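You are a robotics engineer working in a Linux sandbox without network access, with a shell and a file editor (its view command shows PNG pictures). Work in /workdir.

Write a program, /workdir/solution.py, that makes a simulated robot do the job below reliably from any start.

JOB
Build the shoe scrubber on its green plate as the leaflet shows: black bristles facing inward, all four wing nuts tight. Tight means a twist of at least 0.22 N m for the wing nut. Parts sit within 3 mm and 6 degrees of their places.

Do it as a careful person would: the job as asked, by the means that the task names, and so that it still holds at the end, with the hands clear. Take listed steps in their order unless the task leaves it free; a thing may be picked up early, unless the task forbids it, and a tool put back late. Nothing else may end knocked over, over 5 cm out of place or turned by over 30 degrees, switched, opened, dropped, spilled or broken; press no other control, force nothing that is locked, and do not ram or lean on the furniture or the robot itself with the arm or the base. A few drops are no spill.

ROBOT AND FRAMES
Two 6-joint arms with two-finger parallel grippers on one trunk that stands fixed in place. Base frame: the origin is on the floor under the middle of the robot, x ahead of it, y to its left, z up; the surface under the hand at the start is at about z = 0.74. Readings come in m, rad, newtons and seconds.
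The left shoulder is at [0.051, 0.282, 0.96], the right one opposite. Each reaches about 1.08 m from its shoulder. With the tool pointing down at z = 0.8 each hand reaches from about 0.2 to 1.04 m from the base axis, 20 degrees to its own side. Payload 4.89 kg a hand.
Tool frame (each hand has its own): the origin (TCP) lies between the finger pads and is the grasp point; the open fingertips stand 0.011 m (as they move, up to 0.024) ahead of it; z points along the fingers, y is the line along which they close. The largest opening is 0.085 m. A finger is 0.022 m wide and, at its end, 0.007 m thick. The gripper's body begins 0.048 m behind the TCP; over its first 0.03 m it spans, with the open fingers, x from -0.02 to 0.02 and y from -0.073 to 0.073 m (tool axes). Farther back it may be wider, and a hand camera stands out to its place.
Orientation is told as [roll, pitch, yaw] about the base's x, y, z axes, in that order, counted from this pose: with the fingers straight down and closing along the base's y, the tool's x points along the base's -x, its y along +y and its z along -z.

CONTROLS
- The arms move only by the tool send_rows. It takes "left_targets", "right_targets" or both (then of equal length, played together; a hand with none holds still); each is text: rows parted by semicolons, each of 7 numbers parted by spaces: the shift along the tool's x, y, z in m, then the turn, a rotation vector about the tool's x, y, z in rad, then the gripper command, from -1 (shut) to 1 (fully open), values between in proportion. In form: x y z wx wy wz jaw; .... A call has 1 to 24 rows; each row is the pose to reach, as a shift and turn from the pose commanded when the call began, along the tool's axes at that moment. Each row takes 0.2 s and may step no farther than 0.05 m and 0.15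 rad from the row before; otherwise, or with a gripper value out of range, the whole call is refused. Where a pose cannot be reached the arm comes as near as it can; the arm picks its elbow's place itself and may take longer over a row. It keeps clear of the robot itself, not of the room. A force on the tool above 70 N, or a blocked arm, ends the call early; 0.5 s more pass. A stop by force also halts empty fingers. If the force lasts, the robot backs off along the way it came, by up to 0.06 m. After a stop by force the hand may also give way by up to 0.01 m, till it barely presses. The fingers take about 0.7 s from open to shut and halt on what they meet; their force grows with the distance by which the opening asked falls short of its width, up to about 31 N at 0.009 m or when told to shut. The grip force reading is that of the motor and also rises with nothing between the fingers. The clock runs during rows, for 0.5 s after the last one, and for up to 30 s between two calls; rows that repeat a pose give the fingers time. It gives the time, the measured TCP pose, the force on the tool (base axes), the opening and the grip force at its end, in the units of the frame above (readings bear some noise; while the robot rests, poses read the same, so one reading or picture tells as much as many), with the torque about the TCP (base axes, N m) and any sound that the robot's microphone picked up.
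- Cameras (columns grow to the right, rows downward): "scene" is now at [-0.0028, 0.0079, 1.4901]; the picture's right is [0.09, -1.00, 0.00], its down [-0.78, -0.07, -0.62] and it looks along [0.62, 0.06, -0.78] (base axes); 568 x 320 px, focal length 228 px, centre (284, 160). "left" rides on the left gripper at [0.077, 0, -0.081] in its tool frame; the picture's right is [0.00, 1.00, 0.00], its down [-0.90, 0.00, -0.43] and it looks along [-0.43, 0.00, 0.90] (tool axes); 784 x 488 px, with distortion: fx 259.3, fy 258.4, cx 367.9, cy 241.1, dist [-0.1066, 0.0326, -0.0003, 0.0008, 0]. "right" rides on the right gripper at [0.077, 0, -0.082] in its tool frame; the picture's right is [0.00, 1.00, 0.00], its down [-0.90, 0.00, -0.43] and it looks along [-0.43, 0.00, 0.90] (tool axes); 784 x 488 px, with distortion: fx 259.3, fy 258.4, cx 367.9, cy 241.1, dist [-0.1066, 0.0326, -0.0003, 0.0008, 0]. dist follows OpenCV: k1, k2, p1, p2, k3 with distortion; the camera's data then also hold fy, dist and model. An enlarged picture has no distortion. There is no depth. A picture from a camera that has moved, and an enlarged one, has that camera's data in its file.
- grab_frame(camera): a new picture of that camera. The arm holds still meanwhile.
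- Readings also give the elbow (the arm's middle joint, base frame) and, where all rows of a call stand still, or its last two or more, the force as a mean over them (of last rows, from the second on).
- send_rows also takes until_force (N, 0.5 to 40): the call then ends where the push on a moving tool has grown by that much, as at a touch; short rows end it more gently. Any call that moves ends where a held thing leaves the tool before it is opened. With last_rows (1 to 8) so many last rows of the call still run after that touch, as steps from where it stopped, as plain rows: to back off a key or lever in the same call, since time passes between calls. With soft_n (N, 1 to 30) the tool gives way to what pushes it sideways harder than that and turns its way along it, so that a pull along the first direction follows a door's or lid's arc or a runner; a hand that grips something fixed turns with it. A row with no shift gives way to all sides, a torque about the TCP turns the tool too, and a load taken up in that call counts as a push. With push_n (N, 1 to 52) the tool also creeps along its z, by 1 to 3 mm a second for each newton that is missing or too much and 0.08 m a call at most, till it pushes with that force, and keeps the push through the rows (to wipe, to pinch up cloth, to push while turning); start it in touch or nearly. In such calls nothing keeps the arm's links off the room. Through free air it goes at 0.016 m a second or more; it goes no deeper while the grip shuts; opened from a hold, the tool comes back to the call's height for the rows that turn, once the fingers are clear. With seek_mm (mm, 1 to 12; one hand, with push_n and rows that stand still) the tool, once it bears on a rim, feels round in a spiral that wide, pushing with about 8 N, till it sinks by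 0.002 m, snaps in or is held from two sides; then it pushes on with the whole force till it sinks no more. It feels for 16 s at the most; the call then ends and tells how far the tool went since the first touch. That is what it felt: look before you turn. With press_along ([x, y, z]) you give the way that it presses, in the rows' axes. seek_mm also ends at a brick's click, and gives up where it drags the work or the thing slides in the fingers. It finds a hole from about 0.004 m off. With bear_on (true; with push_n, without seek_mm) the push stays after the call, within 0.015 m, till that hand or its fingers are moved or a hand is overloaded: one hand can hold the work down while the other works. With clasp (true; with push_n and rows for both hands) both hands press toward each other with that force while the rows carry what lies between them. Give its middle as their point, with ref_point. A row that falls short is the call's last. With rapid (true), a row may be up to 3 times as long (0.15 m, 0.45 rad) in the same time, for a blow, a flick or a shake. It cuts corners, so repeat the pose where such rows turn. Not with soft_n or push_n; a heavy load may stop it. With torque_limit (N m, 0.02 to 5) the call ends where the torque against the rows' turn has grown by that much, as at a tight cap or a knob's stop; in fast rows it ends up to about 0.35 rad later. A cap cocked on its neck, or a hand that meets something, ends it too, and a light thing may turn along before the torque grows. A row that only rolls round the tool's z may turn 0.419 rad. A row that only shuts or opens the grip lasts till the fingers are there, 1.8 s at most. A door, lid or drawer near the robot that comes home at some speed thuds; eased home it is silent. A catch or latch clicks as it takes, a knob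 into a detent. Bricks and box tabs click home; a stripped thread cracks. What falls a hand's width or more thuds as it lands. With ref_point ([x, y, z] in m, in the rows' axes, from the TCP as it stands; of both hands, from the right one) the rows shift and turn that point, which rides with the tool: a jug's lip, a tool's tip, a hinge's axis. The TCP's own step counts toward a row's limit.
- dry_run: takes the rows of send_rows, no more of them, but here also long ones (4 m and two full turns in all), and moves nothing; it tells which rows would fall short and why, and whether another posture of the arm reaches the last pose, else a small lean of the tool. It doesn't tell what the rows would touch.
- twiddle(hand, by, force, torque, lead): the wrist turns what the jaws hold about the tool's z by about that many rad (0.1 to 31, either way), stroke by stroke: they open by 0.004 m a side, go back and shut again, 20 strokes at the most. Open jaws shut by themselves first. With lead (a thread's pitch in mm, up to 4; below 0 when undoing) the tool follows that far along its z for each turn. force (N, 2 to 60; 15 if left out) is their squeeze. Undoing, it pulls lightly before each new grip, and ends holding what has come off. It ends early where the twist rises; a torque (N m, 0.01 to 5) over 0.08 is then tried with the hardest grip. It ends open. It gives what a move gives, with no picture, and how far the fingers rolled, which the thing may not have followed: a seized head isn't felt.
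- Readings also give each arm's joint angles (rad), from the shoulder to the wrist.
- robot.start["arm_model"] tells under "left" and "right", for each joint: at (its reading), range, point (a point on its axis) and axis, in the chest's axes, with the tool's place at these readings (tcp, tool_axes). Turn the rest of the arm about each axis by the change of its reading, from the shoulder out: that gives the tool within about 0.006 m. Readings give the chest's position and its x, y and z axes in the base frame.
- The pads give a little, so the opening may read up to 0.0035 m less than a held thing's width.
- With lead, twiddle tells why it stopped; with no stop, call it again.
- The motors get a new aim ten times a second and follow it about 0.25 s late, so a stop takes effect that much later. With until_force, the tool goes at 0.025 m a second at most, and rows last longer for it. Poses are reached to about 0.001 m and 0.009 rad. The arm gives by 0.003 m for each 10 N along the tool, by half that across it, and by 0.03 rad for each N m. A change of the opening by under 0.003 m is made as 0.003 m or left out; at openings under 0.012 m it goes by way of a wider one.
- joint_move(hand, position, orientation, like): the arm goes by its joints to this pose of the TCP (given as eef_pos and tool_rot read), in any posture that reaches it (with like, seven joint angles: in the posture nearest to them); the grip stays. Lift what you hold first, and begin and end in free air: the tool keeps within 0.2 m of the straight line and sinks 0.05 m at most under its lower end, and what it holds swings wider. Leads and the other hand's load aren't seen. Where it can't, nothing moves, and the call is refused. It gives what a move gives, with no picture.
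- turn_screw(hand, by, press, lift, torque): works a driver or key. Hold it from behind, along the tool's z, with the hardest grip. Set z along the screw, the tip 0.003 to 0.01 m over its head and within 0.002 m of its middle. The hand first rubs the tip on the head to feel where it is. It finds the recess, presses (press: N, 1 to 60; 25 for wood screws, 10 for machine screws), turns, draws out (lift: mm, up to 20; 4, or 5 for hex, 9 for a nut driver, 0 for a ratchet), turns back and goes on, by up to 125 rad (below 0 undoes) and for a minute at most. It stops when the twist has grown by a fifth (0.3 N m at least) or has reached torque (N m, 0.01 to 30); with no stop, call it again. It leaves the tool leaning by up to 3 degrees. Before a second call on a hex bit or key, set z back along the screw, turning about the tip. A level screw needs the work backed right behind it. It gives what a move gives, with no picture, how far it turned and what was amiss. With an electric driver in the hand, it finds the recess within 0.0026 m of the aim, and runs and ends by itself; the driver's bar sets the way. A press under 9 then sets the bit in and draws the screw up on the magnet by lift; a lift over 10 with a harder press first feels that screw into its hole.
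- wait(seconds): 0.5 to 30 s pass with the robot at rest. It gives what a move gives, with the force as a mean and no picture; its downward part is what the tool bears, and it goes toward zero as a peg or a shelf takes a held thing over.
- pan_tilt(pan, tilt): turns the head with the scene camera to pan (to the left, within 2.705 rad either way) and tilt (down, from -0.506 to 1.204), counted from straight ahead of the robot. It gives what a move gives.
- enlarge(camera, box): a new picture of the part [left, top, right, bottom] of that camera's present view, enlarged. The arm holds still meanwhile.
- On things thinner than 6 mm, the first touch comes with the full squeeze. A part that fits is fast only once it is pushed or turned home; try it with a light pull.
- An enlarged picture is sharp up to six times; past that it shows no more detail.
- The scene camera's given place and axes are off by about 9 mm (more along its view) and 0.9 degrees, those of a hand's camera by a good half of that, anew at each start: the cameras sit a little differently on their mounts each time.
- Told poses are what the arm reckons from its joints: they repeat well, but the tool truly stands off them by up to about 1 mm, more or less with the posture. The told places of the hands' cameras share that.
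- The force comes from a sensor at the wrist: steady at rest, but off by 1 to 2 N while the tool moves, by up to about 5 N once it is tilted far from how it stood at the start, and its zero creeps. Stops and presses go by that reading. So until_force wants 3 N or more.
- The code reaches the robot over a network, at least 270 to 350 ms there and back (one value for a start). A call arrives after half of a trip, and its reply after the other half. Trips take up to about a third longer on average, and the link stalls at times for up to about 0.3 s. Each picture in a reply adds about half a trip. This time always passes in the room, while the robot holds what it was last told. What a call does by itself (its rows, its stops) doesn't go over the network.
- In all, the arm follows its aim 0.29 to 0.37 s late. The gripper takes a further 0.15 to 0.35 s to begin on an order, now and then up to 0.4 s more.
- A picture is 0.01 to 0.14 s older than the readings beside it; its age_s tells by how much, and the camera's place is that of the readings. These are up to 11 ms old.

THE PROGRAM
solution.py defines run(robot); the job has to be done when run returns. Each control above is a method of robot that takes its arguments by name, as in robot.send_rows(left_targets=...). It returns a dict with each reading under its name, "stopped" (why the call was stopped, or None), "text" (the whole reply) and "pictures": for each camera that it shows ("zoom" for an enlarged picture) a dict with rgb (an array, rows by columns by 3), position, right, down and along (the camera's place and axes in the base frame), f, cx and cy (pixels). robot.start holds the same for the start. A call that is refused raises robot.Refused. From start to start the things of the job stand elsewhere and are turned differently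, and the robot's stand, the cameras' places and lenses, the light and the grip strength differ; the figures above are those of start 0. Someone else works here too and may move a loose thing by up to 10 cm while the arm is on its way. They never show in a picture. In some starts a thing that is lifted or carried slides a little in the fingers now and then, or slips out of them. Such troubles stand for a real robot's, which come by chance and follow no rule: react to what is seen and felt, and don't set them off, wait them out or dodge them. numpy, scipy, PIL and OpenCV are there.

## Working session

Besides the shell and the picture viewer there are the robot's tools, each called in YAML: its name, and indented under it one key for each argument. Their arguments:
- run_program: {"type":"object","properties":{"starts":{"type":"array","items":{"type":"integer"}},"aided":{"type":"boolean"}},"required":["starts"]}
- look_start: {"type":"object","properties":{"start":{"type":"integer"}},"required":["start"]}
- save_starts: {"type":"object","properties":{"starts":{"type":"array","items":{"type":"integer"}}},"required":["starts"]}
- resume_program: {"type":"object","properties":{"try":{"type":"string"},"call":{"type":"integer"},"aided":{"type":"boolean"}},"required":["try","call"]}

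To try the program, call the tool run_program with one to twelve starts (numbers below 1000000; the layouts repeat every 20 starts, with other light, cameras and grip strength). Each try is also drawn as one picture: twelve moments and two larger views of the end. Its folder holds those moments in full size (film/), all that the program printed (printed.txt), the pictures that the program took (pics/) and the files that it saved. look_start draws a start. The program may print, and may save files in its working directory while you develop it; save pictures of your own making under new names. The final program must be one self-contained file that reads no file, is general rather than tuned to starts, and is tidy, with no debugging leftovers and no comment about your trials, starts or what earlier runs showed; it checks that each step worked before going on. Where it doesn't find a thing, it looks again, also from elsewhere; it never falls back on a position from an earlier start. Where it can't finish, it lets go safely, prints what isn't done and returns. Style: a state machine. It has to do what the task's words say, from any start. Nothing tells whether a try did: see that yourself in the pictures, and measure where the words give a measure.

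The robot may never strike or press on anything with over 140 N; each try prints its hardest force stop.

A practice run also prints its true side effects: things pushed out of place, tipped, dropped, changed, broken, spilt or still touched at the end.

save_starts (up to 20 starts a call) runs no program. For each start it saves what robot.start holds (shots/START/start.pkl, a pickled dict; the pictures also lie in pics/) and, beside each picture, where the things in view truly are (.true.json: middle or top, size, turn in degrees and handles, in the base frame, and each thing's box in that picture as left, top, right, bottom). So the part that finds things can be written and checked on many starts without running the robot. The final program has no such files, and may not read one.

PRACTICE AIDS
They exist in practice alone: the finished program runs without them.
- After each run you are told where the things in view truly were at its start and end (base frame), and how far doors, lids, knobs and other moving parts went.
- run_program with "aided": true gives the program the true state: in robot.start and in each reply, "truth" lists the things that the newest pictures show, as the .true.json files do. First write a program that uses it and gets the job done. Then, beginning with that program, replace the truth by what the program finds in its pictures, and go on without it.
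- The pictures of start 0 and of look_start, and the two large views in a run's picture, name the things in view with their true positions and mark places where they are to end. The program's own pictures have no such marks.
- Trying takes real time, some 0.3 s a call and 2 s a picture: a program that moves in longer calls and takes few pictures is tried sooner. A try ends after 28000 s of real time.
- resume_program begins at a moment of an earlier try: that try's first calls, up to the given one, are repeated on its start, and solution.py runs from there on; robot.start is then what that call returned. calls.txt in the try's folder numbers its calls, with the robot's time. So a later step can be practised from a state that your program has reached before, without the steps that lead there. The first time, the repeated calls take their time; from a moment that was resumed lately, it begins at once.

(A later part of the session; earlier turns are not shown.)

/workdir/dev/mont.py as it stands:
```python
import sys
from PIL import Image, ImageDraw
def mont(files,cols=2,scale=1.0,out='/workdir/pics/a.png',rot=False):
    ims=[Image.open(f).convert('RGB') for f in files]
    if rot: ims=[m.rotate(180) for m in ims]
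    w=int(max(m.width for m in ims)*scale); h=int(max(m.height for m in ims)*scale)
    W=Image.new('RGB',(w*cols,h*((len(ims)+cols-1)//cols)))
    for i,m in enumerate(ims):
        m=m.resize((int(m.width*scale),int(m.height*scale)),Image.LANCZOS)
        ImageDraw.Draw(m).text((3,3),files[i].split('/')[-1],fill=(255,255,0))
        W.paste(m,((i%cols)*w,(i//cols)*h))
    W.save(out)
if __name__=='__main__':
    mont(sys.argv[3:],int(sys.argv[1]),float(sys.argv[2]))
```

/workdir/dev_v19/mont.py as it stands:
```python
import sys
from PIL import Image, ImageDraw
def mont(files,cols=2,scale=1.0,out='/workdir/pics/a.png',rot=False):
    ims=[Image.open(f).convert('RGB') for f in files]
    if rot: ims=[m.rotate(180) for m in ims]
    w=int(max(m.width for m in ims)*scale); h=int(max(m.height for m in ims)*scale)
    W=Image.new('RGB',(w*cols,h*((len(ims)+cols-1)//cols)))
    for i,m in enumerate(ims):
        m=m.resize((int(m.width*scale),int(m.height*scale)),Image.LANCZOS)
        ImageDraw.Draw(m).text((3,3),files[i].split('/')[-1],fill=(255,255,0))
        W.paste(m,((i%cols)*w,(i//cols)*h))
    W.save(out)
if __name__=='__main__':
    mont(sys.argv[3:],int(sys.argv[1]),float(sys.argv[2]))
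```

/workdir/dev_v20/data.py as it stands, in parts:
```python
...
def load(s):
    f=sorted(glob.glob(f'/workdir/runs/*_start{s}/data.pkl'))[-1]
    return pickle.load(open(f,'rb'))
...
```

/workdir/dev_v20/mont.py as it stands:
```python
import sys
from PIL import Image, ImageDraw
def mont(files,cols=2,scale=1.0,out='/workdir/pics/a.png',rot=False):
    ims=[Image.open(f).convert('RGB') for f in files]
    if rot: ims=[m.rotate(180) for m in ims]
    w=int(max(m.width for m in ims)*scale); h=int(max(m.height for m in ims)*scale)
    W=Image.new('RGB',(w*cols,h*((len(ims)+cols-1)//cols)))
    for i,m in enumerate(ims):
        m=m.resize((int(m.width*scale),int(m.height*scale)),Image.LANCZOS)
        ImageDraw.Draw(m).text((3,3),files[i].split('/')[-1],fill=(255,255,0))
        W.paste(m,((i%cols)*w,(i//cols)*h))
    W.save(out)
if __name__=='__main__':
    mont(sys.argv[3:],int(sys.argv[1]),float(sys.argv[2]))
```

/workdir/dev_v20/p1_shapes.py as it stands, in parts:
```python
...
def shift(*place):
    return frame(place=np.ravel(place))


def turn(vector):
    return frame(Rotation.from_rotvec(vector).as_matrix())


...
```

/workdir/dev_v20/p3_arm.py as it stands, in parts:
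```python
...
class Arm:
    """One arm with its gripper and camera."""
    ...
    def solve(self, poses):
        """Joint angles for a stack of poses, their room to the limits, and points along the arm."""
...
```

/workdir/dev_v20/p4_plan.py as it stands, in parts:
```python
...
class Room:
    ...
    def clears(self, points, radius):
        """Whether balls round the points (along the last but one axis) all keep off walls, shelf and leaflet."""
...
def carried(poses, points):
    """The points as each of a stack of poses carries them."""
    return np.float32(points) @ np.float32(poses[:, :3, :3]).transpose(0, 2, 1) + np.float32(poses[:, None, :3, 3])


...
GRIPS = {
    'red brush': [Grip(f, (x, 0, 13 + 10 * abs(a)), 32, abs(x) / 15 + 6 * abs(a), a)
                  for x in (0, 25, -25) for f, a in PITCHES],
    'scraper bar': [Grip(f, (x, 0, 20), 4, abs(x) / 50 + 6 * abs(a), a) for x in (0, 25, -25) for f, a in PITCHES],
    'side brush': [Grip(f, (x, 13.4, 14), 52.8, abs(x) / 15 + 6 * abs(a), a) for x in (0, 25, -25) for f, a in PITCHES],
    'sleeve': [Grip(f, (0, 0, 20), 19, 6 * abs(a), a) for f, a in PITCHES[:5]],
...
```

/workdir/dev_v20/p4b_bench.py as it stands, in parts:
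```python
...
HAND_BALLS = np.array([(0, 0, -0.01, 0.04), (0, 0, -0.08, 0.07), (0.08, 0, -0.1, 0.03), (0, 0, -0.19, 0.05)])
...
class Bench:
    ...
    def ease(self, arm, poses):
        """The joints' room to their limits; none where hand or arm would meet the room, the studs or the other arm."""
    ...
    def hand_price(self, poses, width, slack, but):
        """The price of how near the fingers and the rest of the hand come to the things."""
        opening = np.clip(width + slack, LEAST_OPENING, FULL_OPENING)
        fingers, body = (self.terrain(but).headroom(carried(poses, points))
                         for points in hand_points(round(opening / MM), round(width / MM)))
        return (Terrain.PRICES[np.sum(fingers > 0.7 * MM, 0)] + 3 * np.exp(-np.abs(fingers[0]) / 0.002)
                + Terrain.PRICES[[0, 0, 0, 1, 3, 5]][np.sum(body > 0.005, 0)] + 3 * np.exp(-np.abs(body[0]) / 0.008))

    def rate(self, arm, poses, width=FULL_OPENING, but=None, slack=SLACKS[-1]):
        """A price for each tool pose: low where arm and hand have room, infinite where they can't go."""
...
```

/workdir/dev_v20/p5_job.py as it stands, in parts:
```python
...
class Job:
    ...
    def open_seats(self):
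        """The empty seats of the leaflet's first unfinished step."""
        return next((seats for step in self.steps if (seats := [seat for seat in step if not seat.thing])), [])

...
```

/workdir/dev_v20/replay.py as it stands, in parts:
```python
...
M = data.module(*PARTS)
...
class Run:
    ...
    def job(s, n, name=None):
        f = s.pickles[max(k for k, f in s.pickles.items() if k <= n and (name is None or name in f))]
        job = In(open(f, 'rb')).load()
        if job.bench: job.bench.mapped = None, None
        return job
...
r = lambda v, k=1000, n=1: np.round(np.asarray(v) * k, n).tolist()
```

```bash
cd /workdir; cd runs/020_start14; ls o_*held* | head -30; grep -n "calibrate \|seam" log.txt; awk '/^insert #4/{p=1} p' log.txt | cut -c1-190 | grep -v "^    [a-z]" | head -70
```

```text
o_0072_held.jpg
o_0080_held.jpg
o_0104_held.jpg
o_0128_held.jpg
o_0136_held.jpg
o_0144_held.jpg
o_0151_held.jpg
o_0158_held.jpg
o_0166_held.jpg
o_0178_held.jpg
o_0216_held.jpg
o_0224_held.jpg
o_0232_held.jpg
o_0258_held.jpg
o_0265_held.jpg
o_0272_held.jpg
o_0279_held.jpg
o_0286_held.jpg
o_0293_held.jpg
o_0304_held.jpg
o_0342_held.jpg
o_0350_held.jpg
o_0416_held.jpg
o_0423_held.jpg
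o_0430_held.jpg
o_0437_held.jpg
o_0444_held.jpg
o_0451_held.jpg
o_0463_held.jpg
o_0501_held.jpg
2:calibrate #4 t=8 cpu=1 mem=121
5:  seam -1.64
6:  seam 0.3
7:  seam 0.0
8:  calibrate 6 fix [1.5, 1.8, 5.2, 2.0, 2.3, 10.7] [588.1, -0.4, 741.1, 0.0, 0.0, 1534.1] misfit 0.27
9:calibrate #20 t=43 cpu=1 mem=187
12:  seam -2.48
13:  seam 1.94
14:  seam 0.05
15:  calibrate 6 fix [0.7, -4.2, -11.1, 6.3, 17.1, 6.0] [590.5, -2.5, 740.1, 0.0, 0.0, 1535.1] misfit 0.51
insert #414 t=927 cpu=79 mem=342
  held True share 0.60 off [-1.7, -0.5, -0.2, 4.6, 121.3, -16.7] w 4.0 at [536.0, 1.0, 876.0] tilt 7 err [-1.2, 1.6, -4.6] true tilt 1
  plate share 0.86 moved [-1.6] [1.2, 0.1, -0.1] at [589.0, -0.0, 788.0] tilt 0 err [1.0, 0.9, -1.4] true tilt 0
  plate share 0.93 moved [0.0] [0.1, -0.1, -0.0] at [589.0, -0.0, 788.0] tilt 0 err [1.1, 0.9, -1.4] true tilt 0
  feel from [-13.4, 0.6, -108.2, -1.1, 0.2, 1.8] to [-11.1, 0.4, -88.3, -1.1, -0.8, 1.8] True [-0.5, 0.3, -1.3]
  feel from [2.5, -0.1, 20.0, 0.0, -0.0, 0.0] to [0.0, 0.5, 0.1, 0.0, -0.0, 0.0] False [-0.3, 0.5, -1.7]
  held True share 0.55 off [-0.9, -0.3, -0.5, 4.7, 37.0, -17.8] w 4.0 at [536.0, -1.0, 883.0] tilt 5 err [-1.9, 1.6, -1.5] true tilt 6
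  plate share 0.75 moved [0.5] [-0.0, 0.1, -0.3] at [589.0, -0.0, 787.0] tilt 0 err [1.1, 1.0, -1.5] true tilt 0
  plate share 0.89 moved [0.0] [0.3, 0.0, -0.0] at [589.0, -0.0, 787.0] tilt 0 err [1.3, 1.0, -1.5] true tilt 0
  feel from [-3.6, 0.8, -109.5, 0.8, -0.0, -5.5] to [-2.6, 0.4, -83.5, -1.2, -0.0, -5.5] True [0.1, -0.2, -0.7]
  feel from [1.0, -0.2, 25.8, 0.0, 0.0, 0.0] to [-0.2, 0.4, 0.2, 0.0, 0.0, 0.0] False [0.1, 0.4, -1.3]
  held True share 0.52 off [-0.8, -0.1, -0.5, 3.6, 35.5, -13.1] w 4.0 at [536.0, -1.0, 879.0] tilt 0 err [-1.6, 0.8, -1.8] true tilt 0
  plate share 0.80 moved [0.9] [-0.4, -0.3, -0.0] at [589.0, -0.0, 788.0] tilt 0 err [1.0, 0.7, -1.3] true tilt 0
  plate share 0.95 moved [0.0] [-0.0, 0.1, -0.0] at [589.0, -0.0, 788.0] tilt 0 err [0.9, 0.8, -1.3] true tilt 0
  feel from [-3.7, 0.1, -109.3, -1.1, 2.5, 0.2] to [-3.8, -0.2, -83.3, -1.1, 2.5, 2.2] True [0.2, 0.5, -0.5]
  feel from [0.9, -0.1, 26.4, -0.0, -0.0, -0.0] to [0.2, 0.6, -0.4, -0.0, -0.0, -0.0] False [0.7, 0.3, -1.1]
  held True share 0.55 off [-0.8, -0.1, -0.5, 4.0, 35.0, -11.6] w 4.0 at [536.0, -1.0, 880.0] tilt 0 err [-1.6, 1.2, -1.1] true tilt 0
  plate share 0.76 moved [-1.3] [0.1, 0.1, -0.2] at [589.0, -0.0, 788.0] tilt 0 err [1.1, 0.9, -1.4] true tilt 0
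  plate share 0.93 moved [0.0] [0.2, 0.1, -0.0] at [589.0, -0.0, 788.0] tilt 0 err [1.3, 0.9, -1.4] true tilt 0
  feel from [-3.8, 1.0, -109.6, 4.2, 2.0, 0.4] to [-2.8, 0.2, -83.7, 4.1, -4.0, -1.6] True [0.3, -0.4, -1.4]
  feel from [1.0, 0.0, 26.2, -0.0, -0.0, 0.0] to [0.0, 0.0, 0.2, 2.1, 0.0, 2.0] False [0.2, 0.3, -1.2]
  held True share 0.62 off [-0.6, -0.5, -0.5, 5.7, 24.8, -23.5] w 4.0 at [536.0, -1.0, 880.0] tilt 1 err [-2.0, 1.3, -1.0] true tilt 0
  plate share 0.76 moved [-0.0] [-0.3, 0.1, -0.2] at [589.0, 0.0, 788.0] tilt 0 err [1.0, 1.1, -1.5] true tilt 0
  plate share 0.91 moved [0.0] [0.2, 0.1, -0.0] at [589.0, 0.0, 788.0] tilt 0 err [1.2, 1.1, -1.5] true tilt 0
  feel from [-3.0, 0.1, -109.2, 1.1, 3.7, 2.4] to [-2.4, 0.5, -84.1, -0.9, -1.3, 2.4] True [0.3, -0.5, 0.7]
  feel from [0.7, -0.2, 25.8, -0.0, -0.0, 0.0] to [-0.1, 0.1, 0.2, -0.0, -0.0, 0.0] False [-0.6, -0.3, -1.8]
  held True share 0.53 off [-1.4, 0.0, 4.5, 1.0, 37.2, -2.9] w 4.0 at [536.0, -0.0, 874.0] tilt 1 err [-1.8, 2.0, -6.8] true tilt 0
  plate share 0.86 moved [-0.1] [-0.4, -0.3, -0.1] at [589.0, -0.0, 788.0] tilt 0 err [0.8, 0.8, -1.4] true tilt 0
  plate share 0.95 moved [0.0] [0.1, -0.0, -0.0] at [589.0, -0.0, 788.0] tilt 0 err [1.0, 0.8, -1.4] true tilt 0
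  feel from [-3.9, 0.2, -110.0, 2.9, 5.2, -4.0] to [-2.8, -0.1, -79.1, 1.0, -0.8, -3.0] True [-0.1, -0.3, -0.9]
  feel from [-2.8, -0.1, -79.1, 1.0, -0.8, -3.0] to [-2.9, -0.1, -78.8, 1.0, -2.8, -3.0] True [-0.3, -0.3, -0.8]
  feel from [1.3, 0.0, 31.3, 0.0, 0.0, 0.0] to [0.3, 0.3, 0.3, -0.0, 2.0, 0.0] False [0.0, 0.4, -1.7]
  TROUBLE the scraper bar does not go home
recover #457 t=996 cpu=85 mem=342
  feel from [0.0, 0.0, -0.0, 0.0, 1.2, -0.7] to [0.0, 0.0, -0.0, 0.0, 1.2, -0.7] False [-0.7, 0.3, 0.5]
  feel from [0.1, 0.1, 0.2, 0.0, 0.7, 0.0] to [0.1, 0.1, 0.2, 0.0, 0.7, 0.0] False [0.4, 0.5, -1.5]
carry #461 t=1001 cpu=85 mem=342
set_down #461 t=1001 cpu=85 mem=342
  held False share 0.42 off [-1.4, 0.0, 4.5, 1.0, 37.2, -2.9] w 4.0 at [338.0, -0.0, 881.0] tilt 0 err [0.2, 2.7, -6.2] true tilt 1
  feel from [-4.8, 1.1, -125.9, 3.2, 0.2, 3.6] to [-0.8, -0.0, -5.9, 1.2, 0.2, 3.6] True [0.7, -0.4, -1.0]
  jaws 24.0 24.0
choose #468 t=1018 cpu=86 mem=342
survey #468 t=1018 cpu=86 mem=342
  jaws 85.2 84.8
  plate share 0.82 moved [-0.1] [-0.7, 0.1, 0.0] at [588.0, -0.0, 788.0] tilt 0 err [0.3, 0.9, -1.2] true tilt 0
  room {'right': -602.0, 'left': 614.0, 'front': 174.0, 'back': 986.0, 'foot': 758.0, 'leaflet': [-182.0, 254.0]}
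choose #487 t=1056 cpu=89 mem=342
  plan scraper bar [338.0, -1.0, 751.0] price 4.3 right  tool z [0.0, -0.0, -1.0] lean 0
inspect #487 t=1056 cpu=89 mem=342
  examine scraper bar q 0.94 moved 5.0 at [339.0, -3.0, 756.0] tilt 0 err [-0.2, -0.1, -1.4] true tilt 0
  plan scraper bar [339.0, -3.0, 756.0] price 4.1 right  tool z [-0.0, 0.0, -1.0] lean 0
pick #491 t=1070 cpu=90 mem=342
  jaws 85.2 84.8
  feel from [-0.0, -0.5, -46.9, 9.0, 0.0, 1.5] to [0.4, -0.7, 0.2, -0.0, -2.0, -0.5] False [0.7, 0.1, 1.1]
  settle scraper bar q 0.96 moved [0.5, -0.4, 0.1] at [339.0, -4.0, 756.0] tilt 0 err [0.3, -0.6, -1.3] true tilt 0
  jaws 24.0 23.6
  feel from [0.3, 0.2, -49.7, 4.3, 0.1, -0.3] to [-0.3, 0.2, -0.3, 4.3, 1.1, -0.3] False [0.3, -0.3, 1.1]
  jaws 0 4.0
  feel from [-0.2, 0.1, 14.8, 0.4, 3.4, 1.1] to [0.2, 0.1, 0.1, -0.6, 0.4, -0.9] False [0.4, -0.7, -1.0]
carry #499 t=1088 cpu=91 mem=342
insert #499 t=1088 cpu=91 mem=342
  held True share 0.55 off [-5.5, 0.1, 4.8, 3.1, 146.7, -10.4] w 4.0 at [536.0, 5.0, 880.0] tilt 9 err [-0.8, 5.6, -1.5] true tilt 0
  plate share 0.79 moved [1.3] [0.4, -0.0, -0.2] at [589.0, -0.0, 788.0] tilt 0 err [0.7, 0.9, -1.4] true tilt 0
  plate share 0.61 moved [0.0] [0.1, -0.0, -0.0] at [589.0, -0.0, 788.0] tilt 0 err [0.8, 0.9, -1.4] true tilt 0
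  feel from [-15.2, 0.5, -107.7, -1.8, -1.3, -4.5] to [-13.1, 0.6, -90.8, -1.8, 5.7, -4.4] True [0.2, -0.2, -1.6]
  feel from [2.5, -0.1, 17.8, 0.0, 0.0, 0.0] to [-0.5, -0.4, -0.5, 2.0, 0.0, 0.0] False [-0.2, 0.8, -0.9]
  held True share 0.54 off [-5.2, -0.1, 5.6, 10.1, 292.5, -13.6] w 4.0 at [537.0, -1.0, 883.0] tilt 8 err [-1.0, 6.0, 0.2] true tilt 5
  plate share 0.80 moved [1.1] [0.1, 0.2, -0.1] at [589.0, 0.0, 788.0] tilt 0 err [1.0, 1.1, -1.4] true tilt 0
  plate share 0.89 moved [0.0] [0.3, -0.1, -0.0] at [589.0, 0.0, 788.0] tilt 0 err [1.2, 1.0, -1.4] true tilt 0
  feel from [-32.0, 1.7, -105.2, 3.2, -0.6, 2.6] to [-28.9, 2.0, -92.5, 2.2, 0.4, 2.6] True [-0.3, 1.0, -1.5]
```

```bash
cd /workdir; grep -H "calibrate [0-9]\|seam" runs/0{19,20}_start*/log.txt | sed 's/runs.//; s/.log.txt//' | awk '/seam/{s=s" "$3; next} {print $1, s, "|", $5,$6,$7,$8,$9,$10, $NF; s=""}'; cd dev; python mont.py 2 0.8 ../runs/020_start14/o_0258_held.jpg ../runs/020_start14/o_0342_held.jpg ../runs/020_start14/o_0501_held.jpg $(ls ../runs/020_start14/pics/*zoom*.png | sed -n 9p); ls ../runs/020_start14/pics | head -40 | tr '\n' ' '
```

```text
019_start11:  2.43 0.23 0.0 | [-3.2, -4.3, 0.6, -0.9, 8.0, 2.9] 0.34
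019_start11:  0.18 0.0 -0.09 | [9.1, 3.8, 16.6, -14.1, -3.6, -3.8] 0.35
019_start13:  1.31 -0.1 0.0 | [-0.5, 3.4, -5.6, -1.9, -7.0, 1.0] 0.2
019_start13:  0.66 -0.61 0.0 | [0.3, 3.5, -1.1, 3.1, -9.5, -1.2] 0.29
019_start14:  -1.46 0.11 0.03 | [1.6, 1.9, 5.2, 1.8, 0.2, 14.4] 0.31
019_start14:  -2.27 -0.99 -0.12 | [5.2, -4.2, -11.3, 6.0, 4.0, 1.6] 0.4
019_start15:  1.49 -0.98 0.0 | [-1.5, -1.3, -13.3, -7.0, -5.5, -16.2] 0.28
019_start15:  0.41 1.45 0.03 | [-6.0, -0.5, 1.4, 1.0, 0.5, 7.4] 0.32
019_start16:  -0.69 -1.19 0.0 | [3.1, 2.5, -3.2, 2.8, 5.5, -15.0] 0.31
019_start16:  -2.13 1.33 0.0 | [1.9, -2.7, -9.6, -9.2, 5.8, 6.5] 0.32
019_start17:  2.55 0.81 0.0 | [2.7, 1.5, -7.4, -8.2, 1.8, -9.8] 0.31
019_start17:  0.54 -0.53 0.03 | [3.7, -0.7, 3.6, -3.1, -7.4, -0.1] 0.25
019_start18:  2.35 -0.59 0.05 | [6.3, 0.8, -4.7, 8.2, 2.5, 1.0] 0.29
019_start18:  -1.39 1.44 0.03 | [4.4, 2.4, 6.6, -1.6, 0.5, -0.4] 0.35
019_start19:  -1.46 1.05 0.03 | [1.4, 1.3, -1.7, -7.2, -0.2, 0.8] 0.38
019_start19:  0.69 -0.18 0.0 | [0.6, -7.5, 3.3, -10.9, -9.9, 7.8] 0.34
019_start20:  0.2 -1.5 0.0 | [2.6, 2.2, 5.0, -1.5, 2.5, -14.2] 0.33
019_start20:  0.38 1.86 0.0 | [-0.1, 1.1, -1.4, 1.5, -2.0, 2.0] 0.41
019_start21:  -1.1 -1.18 -0.03 | [4.5, -1.2, 5.2, 0.1, -2.7, -2.1] 0.33
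019_start21:  -1.82 1.02 0.02 | [2.2, -0.4, -6.2, -0.8, -2.0, 4.1] 0.33
019_start23:  -2.43 -0.93 0.0 | [1.9, 2.8, -1.0, -9.4, 3.4, -2.4] 0.23
019_start23:  0.05 1.07 0.02 | [-0.8, 1.7, -2.5, -8.1, 6.6, -0.6] 0.36
019_start8:  -2.2 -0.96 0.03 | [2.7, -3.3, 5.5, 5.1, -2.3, 6.5] 0.35
019_start8:  -1.26 1.85 0.0 | [2.2, -2.4, 0.9, -8.0, -6.5, 7.4] 0.41
020_start14:  -1.64 0.3 0.0 | [1.5, 1.8, 5.2, 2.0, 2.3, 10.7] 0.27
020_start14:  -2.48 1.94 0.05 | [0.7, -4.2, -11.1, 6.3, 17.1, 6.0] 0.51
020_start19:  -1.64 0.8 0.03 | [1.4, 1.4, -1.8, -7.2, 1.2, -2.3] 0.3
020_start19:  0.66 -0.37 -0.03 | [0.2, -7.4, 3.5, -10.7, -7.4, 4.0] 0.22
020_start23:  -2.36 -0.4 0.0 | [1.9, 3.0, -1.0, -9.4, 2.9, -0.8] 0.34
020_start23:  0.03 0.82 0.02 | [-1.1, 1.4, -2.6, -9.1, 8.7, -4.5] 0.41
020_start24:  0.08 -0.82 -0.02 | [-2.9, 0.0, -3.2, -11.9, -5.0, 0.2] 0.28
020_start24:  -0.26 1.61 0.0 | [-3.4, 2.8, 2.6, -6.0, 3.3, 2.1] 0.38
020_start27:  0.33 -1.0 0.0 | [7.8, -1.7, 2.8, -1.4, 10.0, -2.7] 0.26
020_start27:  2.35 0.59 0.02 | [-2.7, -3.4, -7.5, -6.2, 5.0, 9.3] 0.33
020_start28:  -0.28 0.0 0.03 | [-3.6, -1.4, 10.3, -8.3, 5.0, -6.1] 0.34
020_start28:  1.92 -1.4 -0.03 | [-0.7, -3.3, -2.5, 0.3, -10.9, 3.0] 0.39
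020_start33:  0.46 0.72 0.02 | [-1.3, 3.9, -6.3, -5.3, 8.4, 1.8] 0.23
020_start33:  0.64 -1.18 0.0 | [3.0, 2.4, -1.3, 2.6, -3.4, -5.8] 0.36
020_start38:  0.9 0.33 0.0 | [-1.7, 0.5, -0.7, -1.0, 9.9, 8.3] 0.3
020_start38:  2.56 -0.78 0.0 | [-1.5, -2.6, -1.8, -6.7, -9.9, 3.3] 0.45
020_start40:  1.15 0.71 0.03 | [4.3, 1.8, 3.8, -3.8, 2.6, -2.6] 0.3
020_start40:  -2.56 -1.73 0.03 | [6.1, -1.9, 2.0, -9.0, -4.4, -3.8] 0.51
000_left.json 000_left.png 000_right.json 000_right.png 000_scene.json 000_scene.png 005_scene.json 005_scene.png 007_zoom.json 007_zoom.png 011_zoom.json 011_zoom.png 012_zoom.json 012_zoom.png 015_zoom.json 015_zoom.png 018_zoom.json 018_zoom.png 020_zoom.json 020_zoom.png 023_zoom.json 023_zoom.png 026_zoom.json 026_zoom.png 029_zoom.json 029_zoom.png 036_zoom.json 036_zoom.png 037_zoom.json 037_zoom.png 040_zoom.json 040_zoom.png 043_zoom.json 043_zoom.png 045_zoom.json 045_zoom.png 048_zoom.json 048_zoom.png 051_zoom.json 051_zoom.png 
```

View /workdir/pics/a.png

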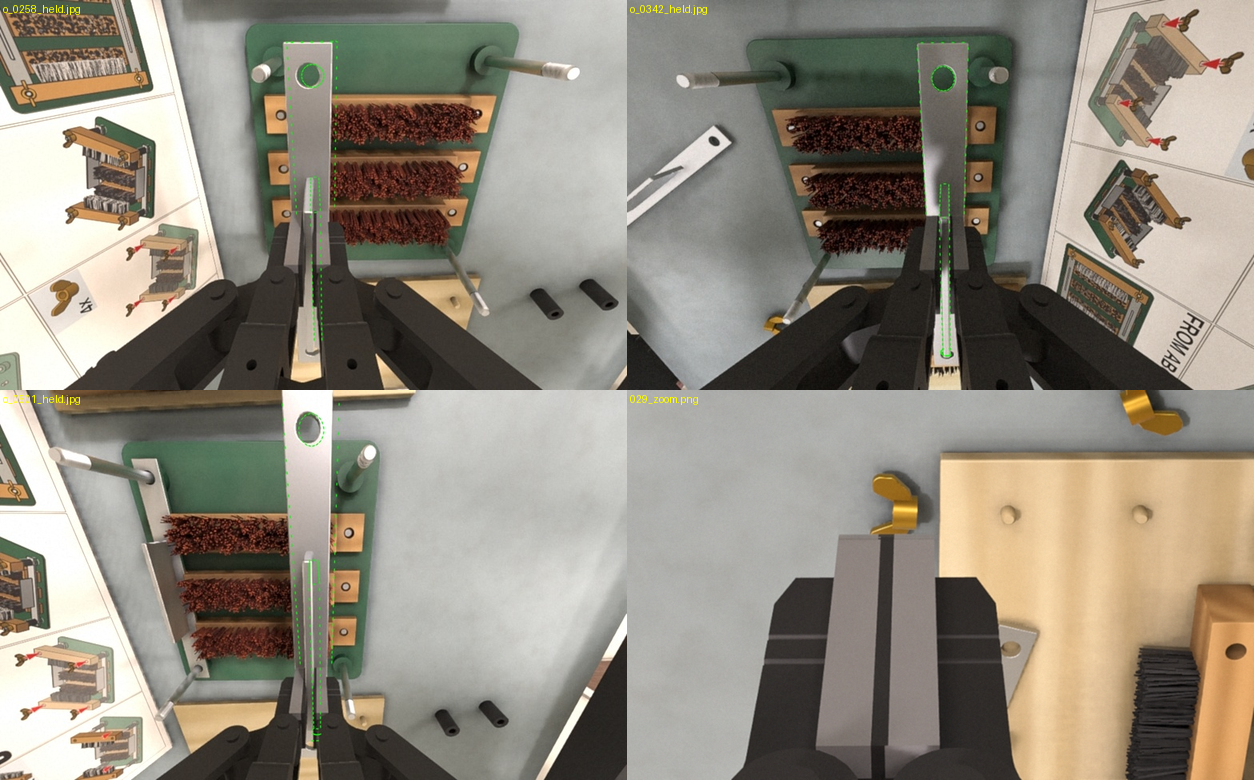

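```bash
cd /workdir/runs/020_start14; grep -n "TROUBLE" log.txt | head -8; awk '/TROUBLE the scraper bar is not made out/{p=1} p' log.txt | cut -c1-170 | head -32; echo; cd ../020_start27; grep -c "^pick" log.txt; tail -n 400 log.txt | cut -c1-170 | grep -v "^  feel\|^  jaws" | tail -n 50
```

```text
136:  TROUBLE the red brush does not go home
247:  TROUBLE the scraper bar does not go home
325:  TROUBLE stopped in row 5 (right hand): the held thing left the tool; the commanded pose is now the measured one
400:  TROUBLE the scraper bar does not go home
469:  TROUBLE the scraper bar is not made out in the hand
477:  TROUBLE the scraper bar did not meet the table
485:  TROUBLE the scraper bar did not meet the table
493:  TROUBLE the scraper bar did not meet the table
  TROUBLE the scraper bar is not made out in the hand
recover #530 t=1132 cpu=96 mem=342
  feel from [-0.0, 0.1, 0.4, 0.7, -1.3, 1.6] to [-0.0, 0.1, 0.4, 0.7, -1.3, 1.6] False [-0.7, 0.9, 0.9]
  feel from [0.0, 0.1, 0.0, -1.9, -0.1, -1.1] to [0.0, 0.2, 0.0, -1.9, -0.1, -1.1] False [0.1, 0.8, -0.7]
carry #534 t=1140 cpu=96 mem=342
set_down #534 t=1140 cpu=96 mem=342
  held True share 0.51 off [2.9, -0.4, 25.5, 6.4, 429.6, -22.0] w 4.0 at [340.0, -0.0, 862.0] tilt 7 err [2.1, 2.5, -21.6] true tilt 6
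  feel from [-43.8, 1.0, -96.8, -0.1, 3.4, 4.2] to [-0.4, -0.3, -0.7, 2.0, 5.5, -2.1] False [1.1, 1.6, 0.3]
  TROUBLE the scraper bar did not meet the table
recover #538 t=1152 cpu=97 mem=342
  feel from [-0.0, 0.1, 0.1, 0.3, -0.5, 0.6] to [-0.0, 0.1, 0.1, 0.3, -0.5, 0.6] False [-0.7, 0.7, 0.7]
  feel from [55.7, -1.4, 122.5, 0.1, -1.0, -0.8] to [0.4, -0.3, 0.6, 0.1, -1.0, -0.8] False [0.7, 0.7, -2.2]
carry #543 t=1164 cpu=97 mem=342
set_down #543 t=1164 cpu=97 mem=342
  held True share 0.53 off [6.2, -0.2, 28.5, 4.6, 527.9, -19.3] w 4.0 at [338.0, -58.0, 878.0] tilt 6 err [3.3, -1.0, -24.9] true tilt 6
  feel from [-61.2, 1.0, -106.3, -3.3, -3.3, 3.1] to [-0.1, 0.1, -0.2, -3.8, 5.8, 2.4] False [1.6, -0.7, 1.2]
  TROUBLE the scraper bar did not meet the table
recover #548 t=1178 cpu=98 mem=342
  feel from [-0.0, -0.0, 0.0, 0.1, -0.2, 0.2] to [-0.0, -0.0, 0.0, 0.1, -0.2, 0.2] False [-0.5, 0.7, 0.8]
  feel from [67.8, -1.6, 117.1, -1.1, 1.5, 1.4] to [0.3, 0.3, -0.0, 3.9, 0.5, -0.4] False [1.8, -0.4, -2.0]
carry #553 t=1190 cpu=98 mem=342
set_down #553 t=1190 cpu=98 mem=342
  held True share 0.52 off [17.3, -0.1, 36.9, 1.7, 618.8, -12.6] w 4.0 at [299.0, -94.0, 869.0] tilt 5 err [1.8, 0.1, -37.0] true tilt 8
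  feel from [-66.0, 1.3, -92.8, 1.1, 2.7, 2.2] to [-0.6, -0.2, 0.2, 1.1, 4.7, 2.3] False [0.4, -1.6, -0.9]
  TROUBLE the scraper bar did not meet the table
recover #557 t=1201 cpu=99 mem=342
  feel from [-0.0, -0.0, 0.0, 0.0, -0.1, 0.1] to [-0.0, -0.0, 0.0, 0.0, -0.1, 0.1] False [-0.5, 0.8, 0.9]
  feel from [78.1, -0.5, 110.1, 2.0, -3.1, -1.2] to [0.1, -0.1, -0.1, 0.2, 2.9, 0.5] False [0.8, -1.1, -1.6]
carry #562 t=1213 cpu=99 mem=342
set_down #562 t=1213 cpu=99 mem=342
  held True share 0.54 off [16.6, 0.1, 37.3, -3.6, 600.9, -15.4] w 4.0 at [282.0, -20.0, 879.0] tilt 1 err [3.7, -3.6, -36.9] true tilt 13
  feel from [-70.3, 0.5, -103.3, -2.1, -5.1, -2.1] to [-0.2, -0.0, 0.2, -4.0, 0.9, -0.4] False [0.3, -1.7, -1.9]

70
inspect #1875 t=4321 cpu=273 mem=343
  examine wing nut q 0.90 moved 0.5 at [547.0, 40.0, 751.0] tilt 0 err [-0.3, 0.2, 0.1] true tilt 0
  plan wing nut [547.0, 40.0, 751.0] price 24.8 left spare tool z [-0.08, 0.04, -1.0] lean 0
pick #1882 t=4335 cpu=275 mem=343
  settle wing nut q 0.92 moved [0.0, 0.0, 0.1] at [547.0, 40.0, 751.0] tilt 0 err [-0.3, 0.2, 0.2] true tilt 0
carry #1890 t=4355 cpu=276 mem=343
set_down #1890 t=4355 cpu=276 mem=343
  held True share 0.99 off [0.0, 0.0, 0.0, 3.5, 15.1, -6.0] w 38.7 at [546.0, 41.0, 874.0] tilt 1 err [-1.2, -0.1, 1.2] true tilt 0
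choose #1896 t=4368 cpu=276 mem=343
  plan wing nut [547.0, 41.0, 751.0] price 24.8 left spare tool z [-0.08, 0.04, -1.0] lean 0
inspect #1896 t=4368 cpu=277 mem=343
  examine wing nut q 0.89 moved 0.6 at [547.0, 40.0, 751.0] tilt 0 err [-1.2, 0.0, 0.1] true tilt 0
  plan wing nut [547.0, 40.0, 751.0] price 24.8 left spare tool z [-0.08, 0.04, -1.0] lean 0
pick #1903 t=4383 cpu=279 mem=343
  settle wing nut q 0.92 moved [0.1, 0.3, 0.1] at [547.0, 40.0, 751.0] tilt 0 err [-1.1, 0.3, 0.2] true tilt 0
carry #1911 t=4403 cpu=279 mem=343
set_down #1911 t=4403 cpu=279 mem=343
  held True share 0.99 off [-0.2, 0.0, -0.2, 2.0, 21.2, -3.8] w 38.7 at [547.0, 41.0, 874.0] tilt 1 err [-0.9, 0.5, 0.1] true tilt 1
choose #1917 t=4417 cpu=279 mem=343
  plan wing nut [547.0, 41.0, 751.0] price 24.8 left spare tool z [-0.08, 0.04, -1.0] lean 0
inspect #1917 t=4417 cpu=280 mem=343
  examine wing nut q 0.88 moved 0.9 at [546.0, 41.0, 751.0] tilt 0 err [-0.6, -0.5, 0.3] true tilt 0
  plan wing nut [546.0, 41.0, 751.0] price 24.8 left spare tool z [-0.08, 0.04, -1.0] lean 0
pick #1924 t=4431 cpu=282 mem=343
  settle wing nut q 0.92 moved [-0.1, 0.3, 0.1] at [546.0, 41.0, 751.0] tilt 0 err [-0.6, -0.2, 0.4] true tilt 0
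carry #1932 t=4451 cpu=282 mem=343
set_down #1932 t=4451 cpu=282 mem=343
  held True share 0.98 off [0.4, 0.1, 0.0, -3.8, 20.3, 1.9] w 38.7 at [546.0, 40.0, 874.0] tilt 1 err [-0.7, 0.4, 0.8] true tilt 1
choose #1938 t=4464 cpu=283 mem=343
  plan wing nut [547.0, 41.0, 751.0] price 24.8 left spare tool z [-0.07, 0.04, -1.0] lean 0
inspect #1938 t=4464 cpu=283 mem=343
  examine wing nut q 0.90 moved 1.0 at [547.0, 40.0, 751.0] tilt 0 err [-0.9, -0.1, 0.2] true tilt 0
  plan wing nut [547.0, 40.0, 751.0] price 24.8 left spare tool z [-0.08, 0.04, -1.0] lean 0
pick #1945 t=4479 cpu=285 mem=343
  settle wing nut q 0.89 moved [-0.1, 0.3, 0.1] at [547.0, 40.0, 751.0] tilt 0 err [-1.0, 0.2, 0.3] true tilt 0
carry #1953 t=4499 cpu=286 mem=343
set_down #1953 t=4499 cpu=286 mem=343
  held True share 0.98 off [0.1, 0.1, 0.0, 2.0, 14.6, -3.6] w 38.7 at [547.0, 41.0, 874.0] tilt 1 err [-0.4, 0.1, 0.6] true tilt 1
choose #1959 t=4512 cpu=286 mem=343
  plan wing nut [546.0, 41.0, 751.0] price 24.8 left spare tool z [-0.07, 0.04, -1.0] lean 0
inspect #1959 t=4512 cpu=287 mem=343
  examine wing nut q 0.91 moved 0.9 at [547.0, 40.0, 751.0] tilt 0 err [-0.2, -0.1, -0.4] true tilt 0
  plan wing nut [547.0, 40.0, 751.0] price 24.8 left spare tool z [-0.08, 0.04, -1.0] lean 0
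pick #1966 t=4526 cpu=289 mem=343
  settle wing nut q 0.92 moved [-0.2, 0.3, 0.1] at [547.0, 40.0, 751.0] tilt 0 err [-0.3, 0.2, -0.3] true tilt 0
carry #1974 t=4547 cpu=289 mem=343
set_down #1974 t=4547 cpu=289 mem=343
  held True share 0.98 off [0.1, 0.1, -0.3, -2.4, 21.3, 0.6] w 38.7 at [546.0, 41.0, 873.0] tilt 1 err [-0.6, 0.0, -0.5] true tilt 1
choose #1980 t=4560 cpu=289 mem=343
finish #1980 t=4560 cpu=289 mem=343
```

```bash
cd /workdir/dev; grep room ../runs/020_start27/log.txt | tail -1; cat > t17.py <<'E'
from replay import *
R = Run('020_start27'); job = R.job(1959, 'choose'); b = job.bench
seat = job.open_seats[0]; print(r((job.plate.pose @ seat.pose)[:3, 3]))
g = M.GRIPS['wing nut'][0]
poses = np.array(seat.poses(job.plate.pose)) @ g.pose
for arm in job.arms:
    j, room, links = arm.solve(poses)
    print(arm.name, 'elbow', r(j[:, 2].min(), 1, 2), 'room', r(room, 1, 2))
    print(' ease', r(b.ease(arm, poses), 1, 2))
    print(' hand', r(b.hand_price(poses, g.width, 0.002, None), 1, 1))
    print(' rate', r(b.rate(arm, poses, g.width, slack=0.002), 1, 1))
    balls = np.concatenate([links, M.carried(poses, M.HAND_BALLS[:, :3])], 1)
    print(' clears', [[int(b.room.clears(balls[k:k+1, i:i+1], np.r_[M.LINK_RADII, M.HAND_BALLS[:, 3]][i])[0]) for i in range(10)] for k in (0, 6, 12, 18)])
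    print(r(balls[0]))
E
python t17.py; cd ../runs/020_start38; grep -n "TROUBLE" log.txt; awk '/^pick/{buf=""} {buf=buf"\n"$0} /TROUBLE the arm fell short/{print buf; c++; if(c==2) exit}' log.txt | cut -c1-190; tail -42 log.txt | cut -c1-170 | grep -v "^    [a-z]"
```

```text
  room {'right': -554.0, 'left': 662.0, 'front': 374.0, 'back': 1182.0, 'foot': 962.0, 'leaflet': [-142.0, 302.0]}
[883.6, -30.8, 822.0]
left elbow 0.0 room [-0.25, -0.25, -0.25, -0.25, -0.25, -0.25, -0.25, -0.25, -0.25, -0.25, -0.25, -0.25, -0.25, -0.25, -0.25, -0.25, -0.25, -0.25, -0.25, -0.25, -0.25, -0.25, -0.25, -0.25]
 ease [-0.25, -0.25, -0.25, -0.25, -0.25, -0.25, -0.25, -0.25, -0.25, -0.25, -0.25, -0.25, -0.25, -0.25, -0.25, -0.25, -0.25, -0.25, -0.25, -0.25, -0.25, -0.25, -0.25, -0.25]
 hand [3.7, 3.7, 3.7, 3.7, 3.7, 3.7, 3.7, 3.7, 3.7, 3.7, 3.7, 3.7, 3.7, 3.7, 3.7, 3.7, 3.7, 3.7, 3.7, 3.7, 3.7, 3.7, 3.7, 3.7]
 rate [inf, inf, inf, inf, inf, inf, inf, inf, inf, inf, inf, inf, inf, inf, inf, inf, inf, inf, inf, inf, inf, inf, inf, inf]
 clears [[1, 1, 1, 1, 1, 1, 1, 1, 1, 1], [1, 1, 1, 1, 1, 1, 1, 1, 1, 1], [1, 1, 1, 1, 1, 1, 1, 1, 1, 1], [1, 1, 1, 1, 1, 1, 1, 1, 1, 1]]
[[883.6, -30.8, 1091.5], [789.9, 4.2, 1091.5], [836.8, 129.7, 1091.5], [741.0, 165.5, 1075.3], [645.1, 201.4, 1059.1], [453.3, 273.0, 1026.7], [883.6, -30.8, 859.5], [883.6, -30.8, 929.5], [887.2, -110.7, 949.5], [883.6, -30.8, 1039.5]]
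right elbow 0.23 room [-0.02, -0.02, -0.02, -0.02, -0.02, -0.02, -0.02, -0.07, -0.02, -0.02, -0.02, -0.02, -0.02, -0.02, -0.02, -0.02, -0.02, -0.02, -0.02, -0.02, -0.02, -0.02, -0.02, -0.02]
 ease [-0.02, -0.02, -0.02, -0.02, -0.02, -0.02, -0.02, -0.07, -0.02, -0.02, -0.02, -0.02, -0.02, -0.02, -0.02, -0.02, -0.02, -0.02, -0.02, -0.02, -0.02, -0.02, -0.02, -0.02]
 hand [3.7, 3.7, 3.7, 3.7, 3.7, 3.7, 3.7, 3.7, 3.7, 3.7, 3.7, 3.7, 3.7, 3.7, 3.7, 3.7, 3.7, 3.7, 3.7, 3.7, 3.7, 3.7, 3.7, 3.7]
 rate [inf, inf, inf, inf, inf, inf, inf, inf, inf, inf, inf, inf, inf, inf, inf, inf, inf, inf, inf, inf, inf, inf, inf, inf]
 clears [[1, 1, 1, 1, 1, 1, 1, 1, 1, 1], [1, 1, 1, 1, 1, 1, 1, 1, 1, 1], [1, 1, 1, 1, 1, 1, 1, 1, 1, 1], [1, 1, 1, 1, 1, 1, 1, 1, 1, 1]]
[[883.6, -30.8, 1091.5], [787.8, -59.7, 1091.5], [826.6, -188.0, 1091.5], [732.9, -216.4, 1087.3], [639.2, -244.7, 1083.1], [451.8, -301.4, 1074.6], [883.6, -30.8, 859.5], [883.6, -30.8, 929.5], [887.2, -110.7, 949.5], [883.6, -30.8, 1039.5]]
198:  TROUBLE the sleeve has moved
521:  TROUBLE the arm fell short
558:  TROUBLE the arm fell short
595:  TROUBLE the arm fell short
632:  TROUBLE the arm fell short
669:  TROUBLE the arm fell short
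706:  TROUBLE the arm fell short
743:  TROUBLE the arm fell short
780:  TROUBLE the arm fell short
817:  TROUBLE the arm fell short
854:  TROUBLE the arm fell short
1019:  TROUBLE the fingers met something on the way to the wing nut
1061:  TROUBLE the fingers met something on the way to the wing nut

pick #603 t=1380 cpu=91 mem=337
  jaws 85.2 85.1
  TROUBLE the arm fell short

pick #634 t=1446 cpu=98 mem=337
  jaws 85.2 85.1
  TROUBLE the arm fell short
  feel from [-0.0, -0.0, 30.0, 0.0, 0.0, 0.0] to [-0.2, 0.4, -0.0, 0.0, 0.0, 0.0] False [-0.3, -1.4, 0.1]
  feel from [47.3, -0.0, 47.3, 0.0, 0.0, 0.0] to [-0.3, 0.4, -0.1, 0.0, 0.0, 0.0] False [-0.3, -1.3, 0.6]
  feel from [-0.6, 0.4, -0.9, 0.5, 1.2, 0.7] to [-0.6, 0.4, -0.9, 0.5, 1.2, 0.7] False [-0.1, -0.1, -0.2]
choose #1088 t=2496 cpu=178 mem=337
survey #1088 t=2496 cpu=178 mem=337
  jaws 85.2 85.1
  jaws 85.2 84.7
  plate share 0.83 moved [-3.0] [-0.1, 0.1, -0.0] at [606.0, -46.0, 788.0] tilt 0 err [-0.7, 0.3, -1.3] true tilt 0
  room {'right': -654.0, 'left': 566.0, 'front': 186.0, 'back': 986.0, 'foot': 770.0, 'leaflet': [-262.0, 174.0]}
choose #1107 t=2531 cpu=179 mem=337
  plan wing nut [318.0, 5.0, 746.0] price 85.6 right spare tool z [0.09, 0.0, -1.0] lean 0
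inspect #1107 t=2531 cpu=180 mem=337
  feel from [-0.0, -0.5, -32.9, 2.0, -0.0, -2.0] to [0.1, -0.1, 0.4, 3.0, -0.0, -2.0] False [0.0, -0.3, -0.1]
  feel from [0.3, -0.6, -33.6, -2.0, -2.0, -1.0] to [-0.2, -0.5, -0.3, -2.0, -2.0, 1.0] False [-0.4, -0.5, -0.5]
  examine wing nut q 0.99 moved 1.5 at [318.0, 5.0, 748.0] tilt 90 err [-0.5, 0.8, -0.3] true tilt 90
  plan wing nut [318.0, 5.0, 748.0] price 33.4 right spare tool z [0.71, -0.0, -0.71] lean 0
pick #1114 t=2550 cpu=183 mem=337
  jaws 85.2 84.7
  feel from [-44.1, -0.1, -44.4, 2.6, -5.6, 0.6] to [0.1, 0.1, -0.1, 3.2, -5.6, -0.8] False [-1.5, -0.3, 0.8]
  settle wing nut q 0.93 moved [-0.6, 0.5, 0.1] at [317.0, 5.0, 748.0] tilt 90 err [-1.1, 1.3, -0.2] true tilt 90
  jaws 57.9 58.1
  feel from [-35.9, -0.6, -34.8, 1.2, -1.9, 0.1] to [-22.7, 0.3, -21.8, 1.6, -1.9, 1.5] True [-1.5, -0.2, 0.6]
  TROUBLE the fingers met something on the way to the wing nut
recover #1120 t=2568 cpu=183 mem=337
```

```bash
cd /workdir/dev; cat data.py | head -50; cat > t18.py <<'E'
from replay import *
R = Run('020_start27'); job = R.job(1959, 'choose'); b = job.bench
for a in job.arms: print(r(a.base), r([a.upper, a.fore, a.knuckle, a.offset, a.tool]), a.limits.round(2).tolist())
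for s in range(20):
    st = pickle.load(open('/workdir/shots/%d/start.pkl' % s, 'rb'))
    T = json.load(open(glob.glob('/workdir/shots/%d/pics/*scene.true.json' % s)[0]))
    T = T if isinstance(T, list) else T.get('things', T)
    p = [t for t in T if 'plate' in t['name']][0]
    pose = M.shift(*p['centre'][:2], .74) @ M.turn(np.radians(p['turn'] if 'turn' in p else p['yaw']) * M.Z)
    class Rb: start = st
    arms = [M.Arm(Rb, 'left'), M.Arm(Rb, 'right')]
    out = []
    for x, y in M.STUDS:
        e = [max(a.solve((pose @ M.shift(x / 1000, y / 1000, z) @ M.GRIPS['wing nut'][0].pose)[None])[0][0, 2] for a in arms) for z in (0.082, 0.101, 0.123)]
        out.append(r(e, 1, 2))
    print(s, r(p['centre'][:2], 1000, 0), r(arms[0].base), min(out))
E
python t18.py
```

```text
import sys, json, pickle, glob, numpy as np, cv2
sys.path.insert(0,'/workdir/dev')
class FakeCam:
    def __init__(s,fix,name): s.fix=fix; s.name=name; s.bias=np.eye(4)
def truth(s):
    d={}
    for c in ('scene','left','right'):
        for t in json.load(open(f'/workdir/shots/{s%20}/pics/000_{c}.true.json'))['things']:
            d[(t['name'],tuple(t['centre']))]=t
    return list(d.values())
def load(s):
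    f=sorted(glob.glob(f'/workdir/runs/*_start{s}/data.pkl'))[-1]
    return pickle.load(open(f,'rb'))
def mk(M,d,fix,opening=85):
    sh=M.Shot.__new__(M.Shot)
    p=dict(rgb=d['rgb'],position=d['told'][:3,3],right=d['told'][:3,0],down=d['told'][:3,1],along=d['told'][:3,2],f=d['f'],cx=d['centre'][0]+.5,cy=d['centre'][1]+.5)
    sh=M.Shot(p,FakeCam(fix,d['cam']))
    if d['tool'] is not None: sh.screens=[(M.gripper_outline(opening),d['tool'])]
    return sh
def save(ims,cols,path='/workdir/pics/a.png',scale=1):
    ims=[np.uint8(np.clip(i,0,255)) for i in ims]
    ims=[np.dstack([i]*3) if i.ndim==2 else i for i in ims]
    h=max(i.shape[0] for i in ims); w=max(i.shape[1] for i in ims)
    rows=(len(ims)+cols-1)//cols
    out=np.zeros((rows*h,cols*w,3),np.uint8)
    for k,i in enumerate(ims): out[k//cols*h:k//cols*h+i.shape[0],k%cols*w:k%cols*w+i.shape[1]]=i
    if scale!=1: out=cv2.resize(out,None,fx=scale,fy=scale,interpolation=cv2.INTER_AREA if scale<1 else cv2.INTER_CUBIC)
    cv2.imwrite(path,out[...,::-1])
def module(*parts):
    import types
    M=types.ModuleType('M'); sys.modules['M']=M
    src=''.join(open(f'/workdir/dev/{p}.py').read() for p in parts)
    open('/tmp/M.py','w').write(src)
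    exec(compile(src,'/tmp/M.py','exec'),M.__dict__); return M
KIND={'red bottom brush':'red brush','scraper bar':'scraper bar','black side brush':'side brush','spacer sleeve':'sleeve','wing nut':'wing nut','green scrubber plate':'plate'}
def tpose(M,t):
    k=KIND[t['name']]; yaw=np.radians(t['yaw']+{'red brush':90,'side brush':-90}.get(k,0))
    return k, M.shift(t['centre'])@M.turn(yaw*M.Z)@M.shift(-M.SHAPES[k].middle)
def draw(M,shot,items,crop=None,zoom=3):
    im=np.uint8(shot.rgb)
    if crop is None: x0,y0,x1,y1=0,0,*shot.size
    else:
        px=shot.project(crop); x0,y0=np.maximum(px.min(0)-12,0).astype(int); x1,y1=np.minimum(px.max(0)+12,shot.size).astype(int)
    im=cv2.resize(im[y0:y1,x0:x1],None,fx=zoom,fy=zoom,interpolation=cv2.INTER_CUBIC)
    for shape,pose in items:
        p,n,w,_=M.outline(shape,pose,shot)
        for q,nn in zip((shot.project(p)-(x0,y0)+.5)*zoom-.5,n):
            t=np.array([nn[1],-nn[0]])*1.5
            cv2.line(im,tuple(np.int32((q-t)*16)),tuple(np.int32((q+t)*16)),(0,255,0),1,cv2.LINE_AA,4)
    return im
[60.0, 420.0, 960.2] [425.1, 392.0, 99.9, -134.0, 242.0] [[-2.97, 2.97], [-1.66, 1.95], [0.03, 2.86], [-1.15, 4.76], [-2.97, 2.97], [-3.05, 3.05]]
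[60.0, -420.0, 960.2] [425.0, 392.0, 100.0, 134.0, 242.0] [[-2.97, 2.97], [-1.66, 1.95], [0.03, 2.86], [-1.15, 4.76], [-2.97, 2.97], [-3.05, 3.05]]
0 [612.0, 112.0] [59.9, 420.0, 960.0] [1.3, 1.28, 1.26]
1 [610.0, 6.0] [59.8, 419.8, 960.0] [1.44, 1.42, 1.4]
2 [691.0, 67.0] [60.0, 420.1, 960.0] [0.9, 0.88, 0.85]
3 [636.0, 57.0] [59.8, 420.0, 960.0] [1.19, 1.17, 1.15]
4 [696.0, 111.0] [59.9, 419.9, 960.2] [0.96, 0.94, 0.91]
5 [735.0, -46.0] [59.8, 419.7, 960.1] [0.83, 0.81, 0.78]
6 [570.0, 6.0] [60.2, 420.1, 960.0] [1.56, 1.55, 1.53]
7 [797.0, 59.0] [60.0, 420.0, 960.0] [0.19, 0.07, 0.0]
8 [658.0, 5.0] [60.0, 420.0, 959.9] [1.21, 1.2, 1.17]
9 [731.0, 67.0] [60.1, 420.1, 959.9] [0.73, 0.71, 0.67]
10 [698.0, 42.0] [60.1, 420.1, 960.0] [1.03, 1.01, 0.99]
11 [757.0, -9.0] [59.9, 420.0, 959.8] [0.74, 0.72, 0.69]
12 [687.0, 51.0] [59.9, 420.1, 960.1] [1.07, 1.05, 1.02]
13 [702.0, 144.0] [59.9, 420.0, 960.2] [1.01, 0.99, 0.96]
14 [588.0, -1.0] [60.1, 420.2, 960.0] [1.5, 1.48, 1.46]
15 [661.0, 2.0] [59.9, 420.0, 959.8] [1.23, 1.21, 1.19]
16 [602.0, 53.0] [59.9, 420.1, 960.1] [1.4, 1.38, 1.36]
17 [622.0, 155.0] [59.9, 420.2, 960.1] [1.35, 1.33, 1.31]
18 [607.0, -46.0] [59.9, 420.0, 960.0] [1.19, 1.17, 1.15]
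19 [615.0, 111.0] [59.8, 420.1, 959.9] [1.26, 1.24, 1.22]
```

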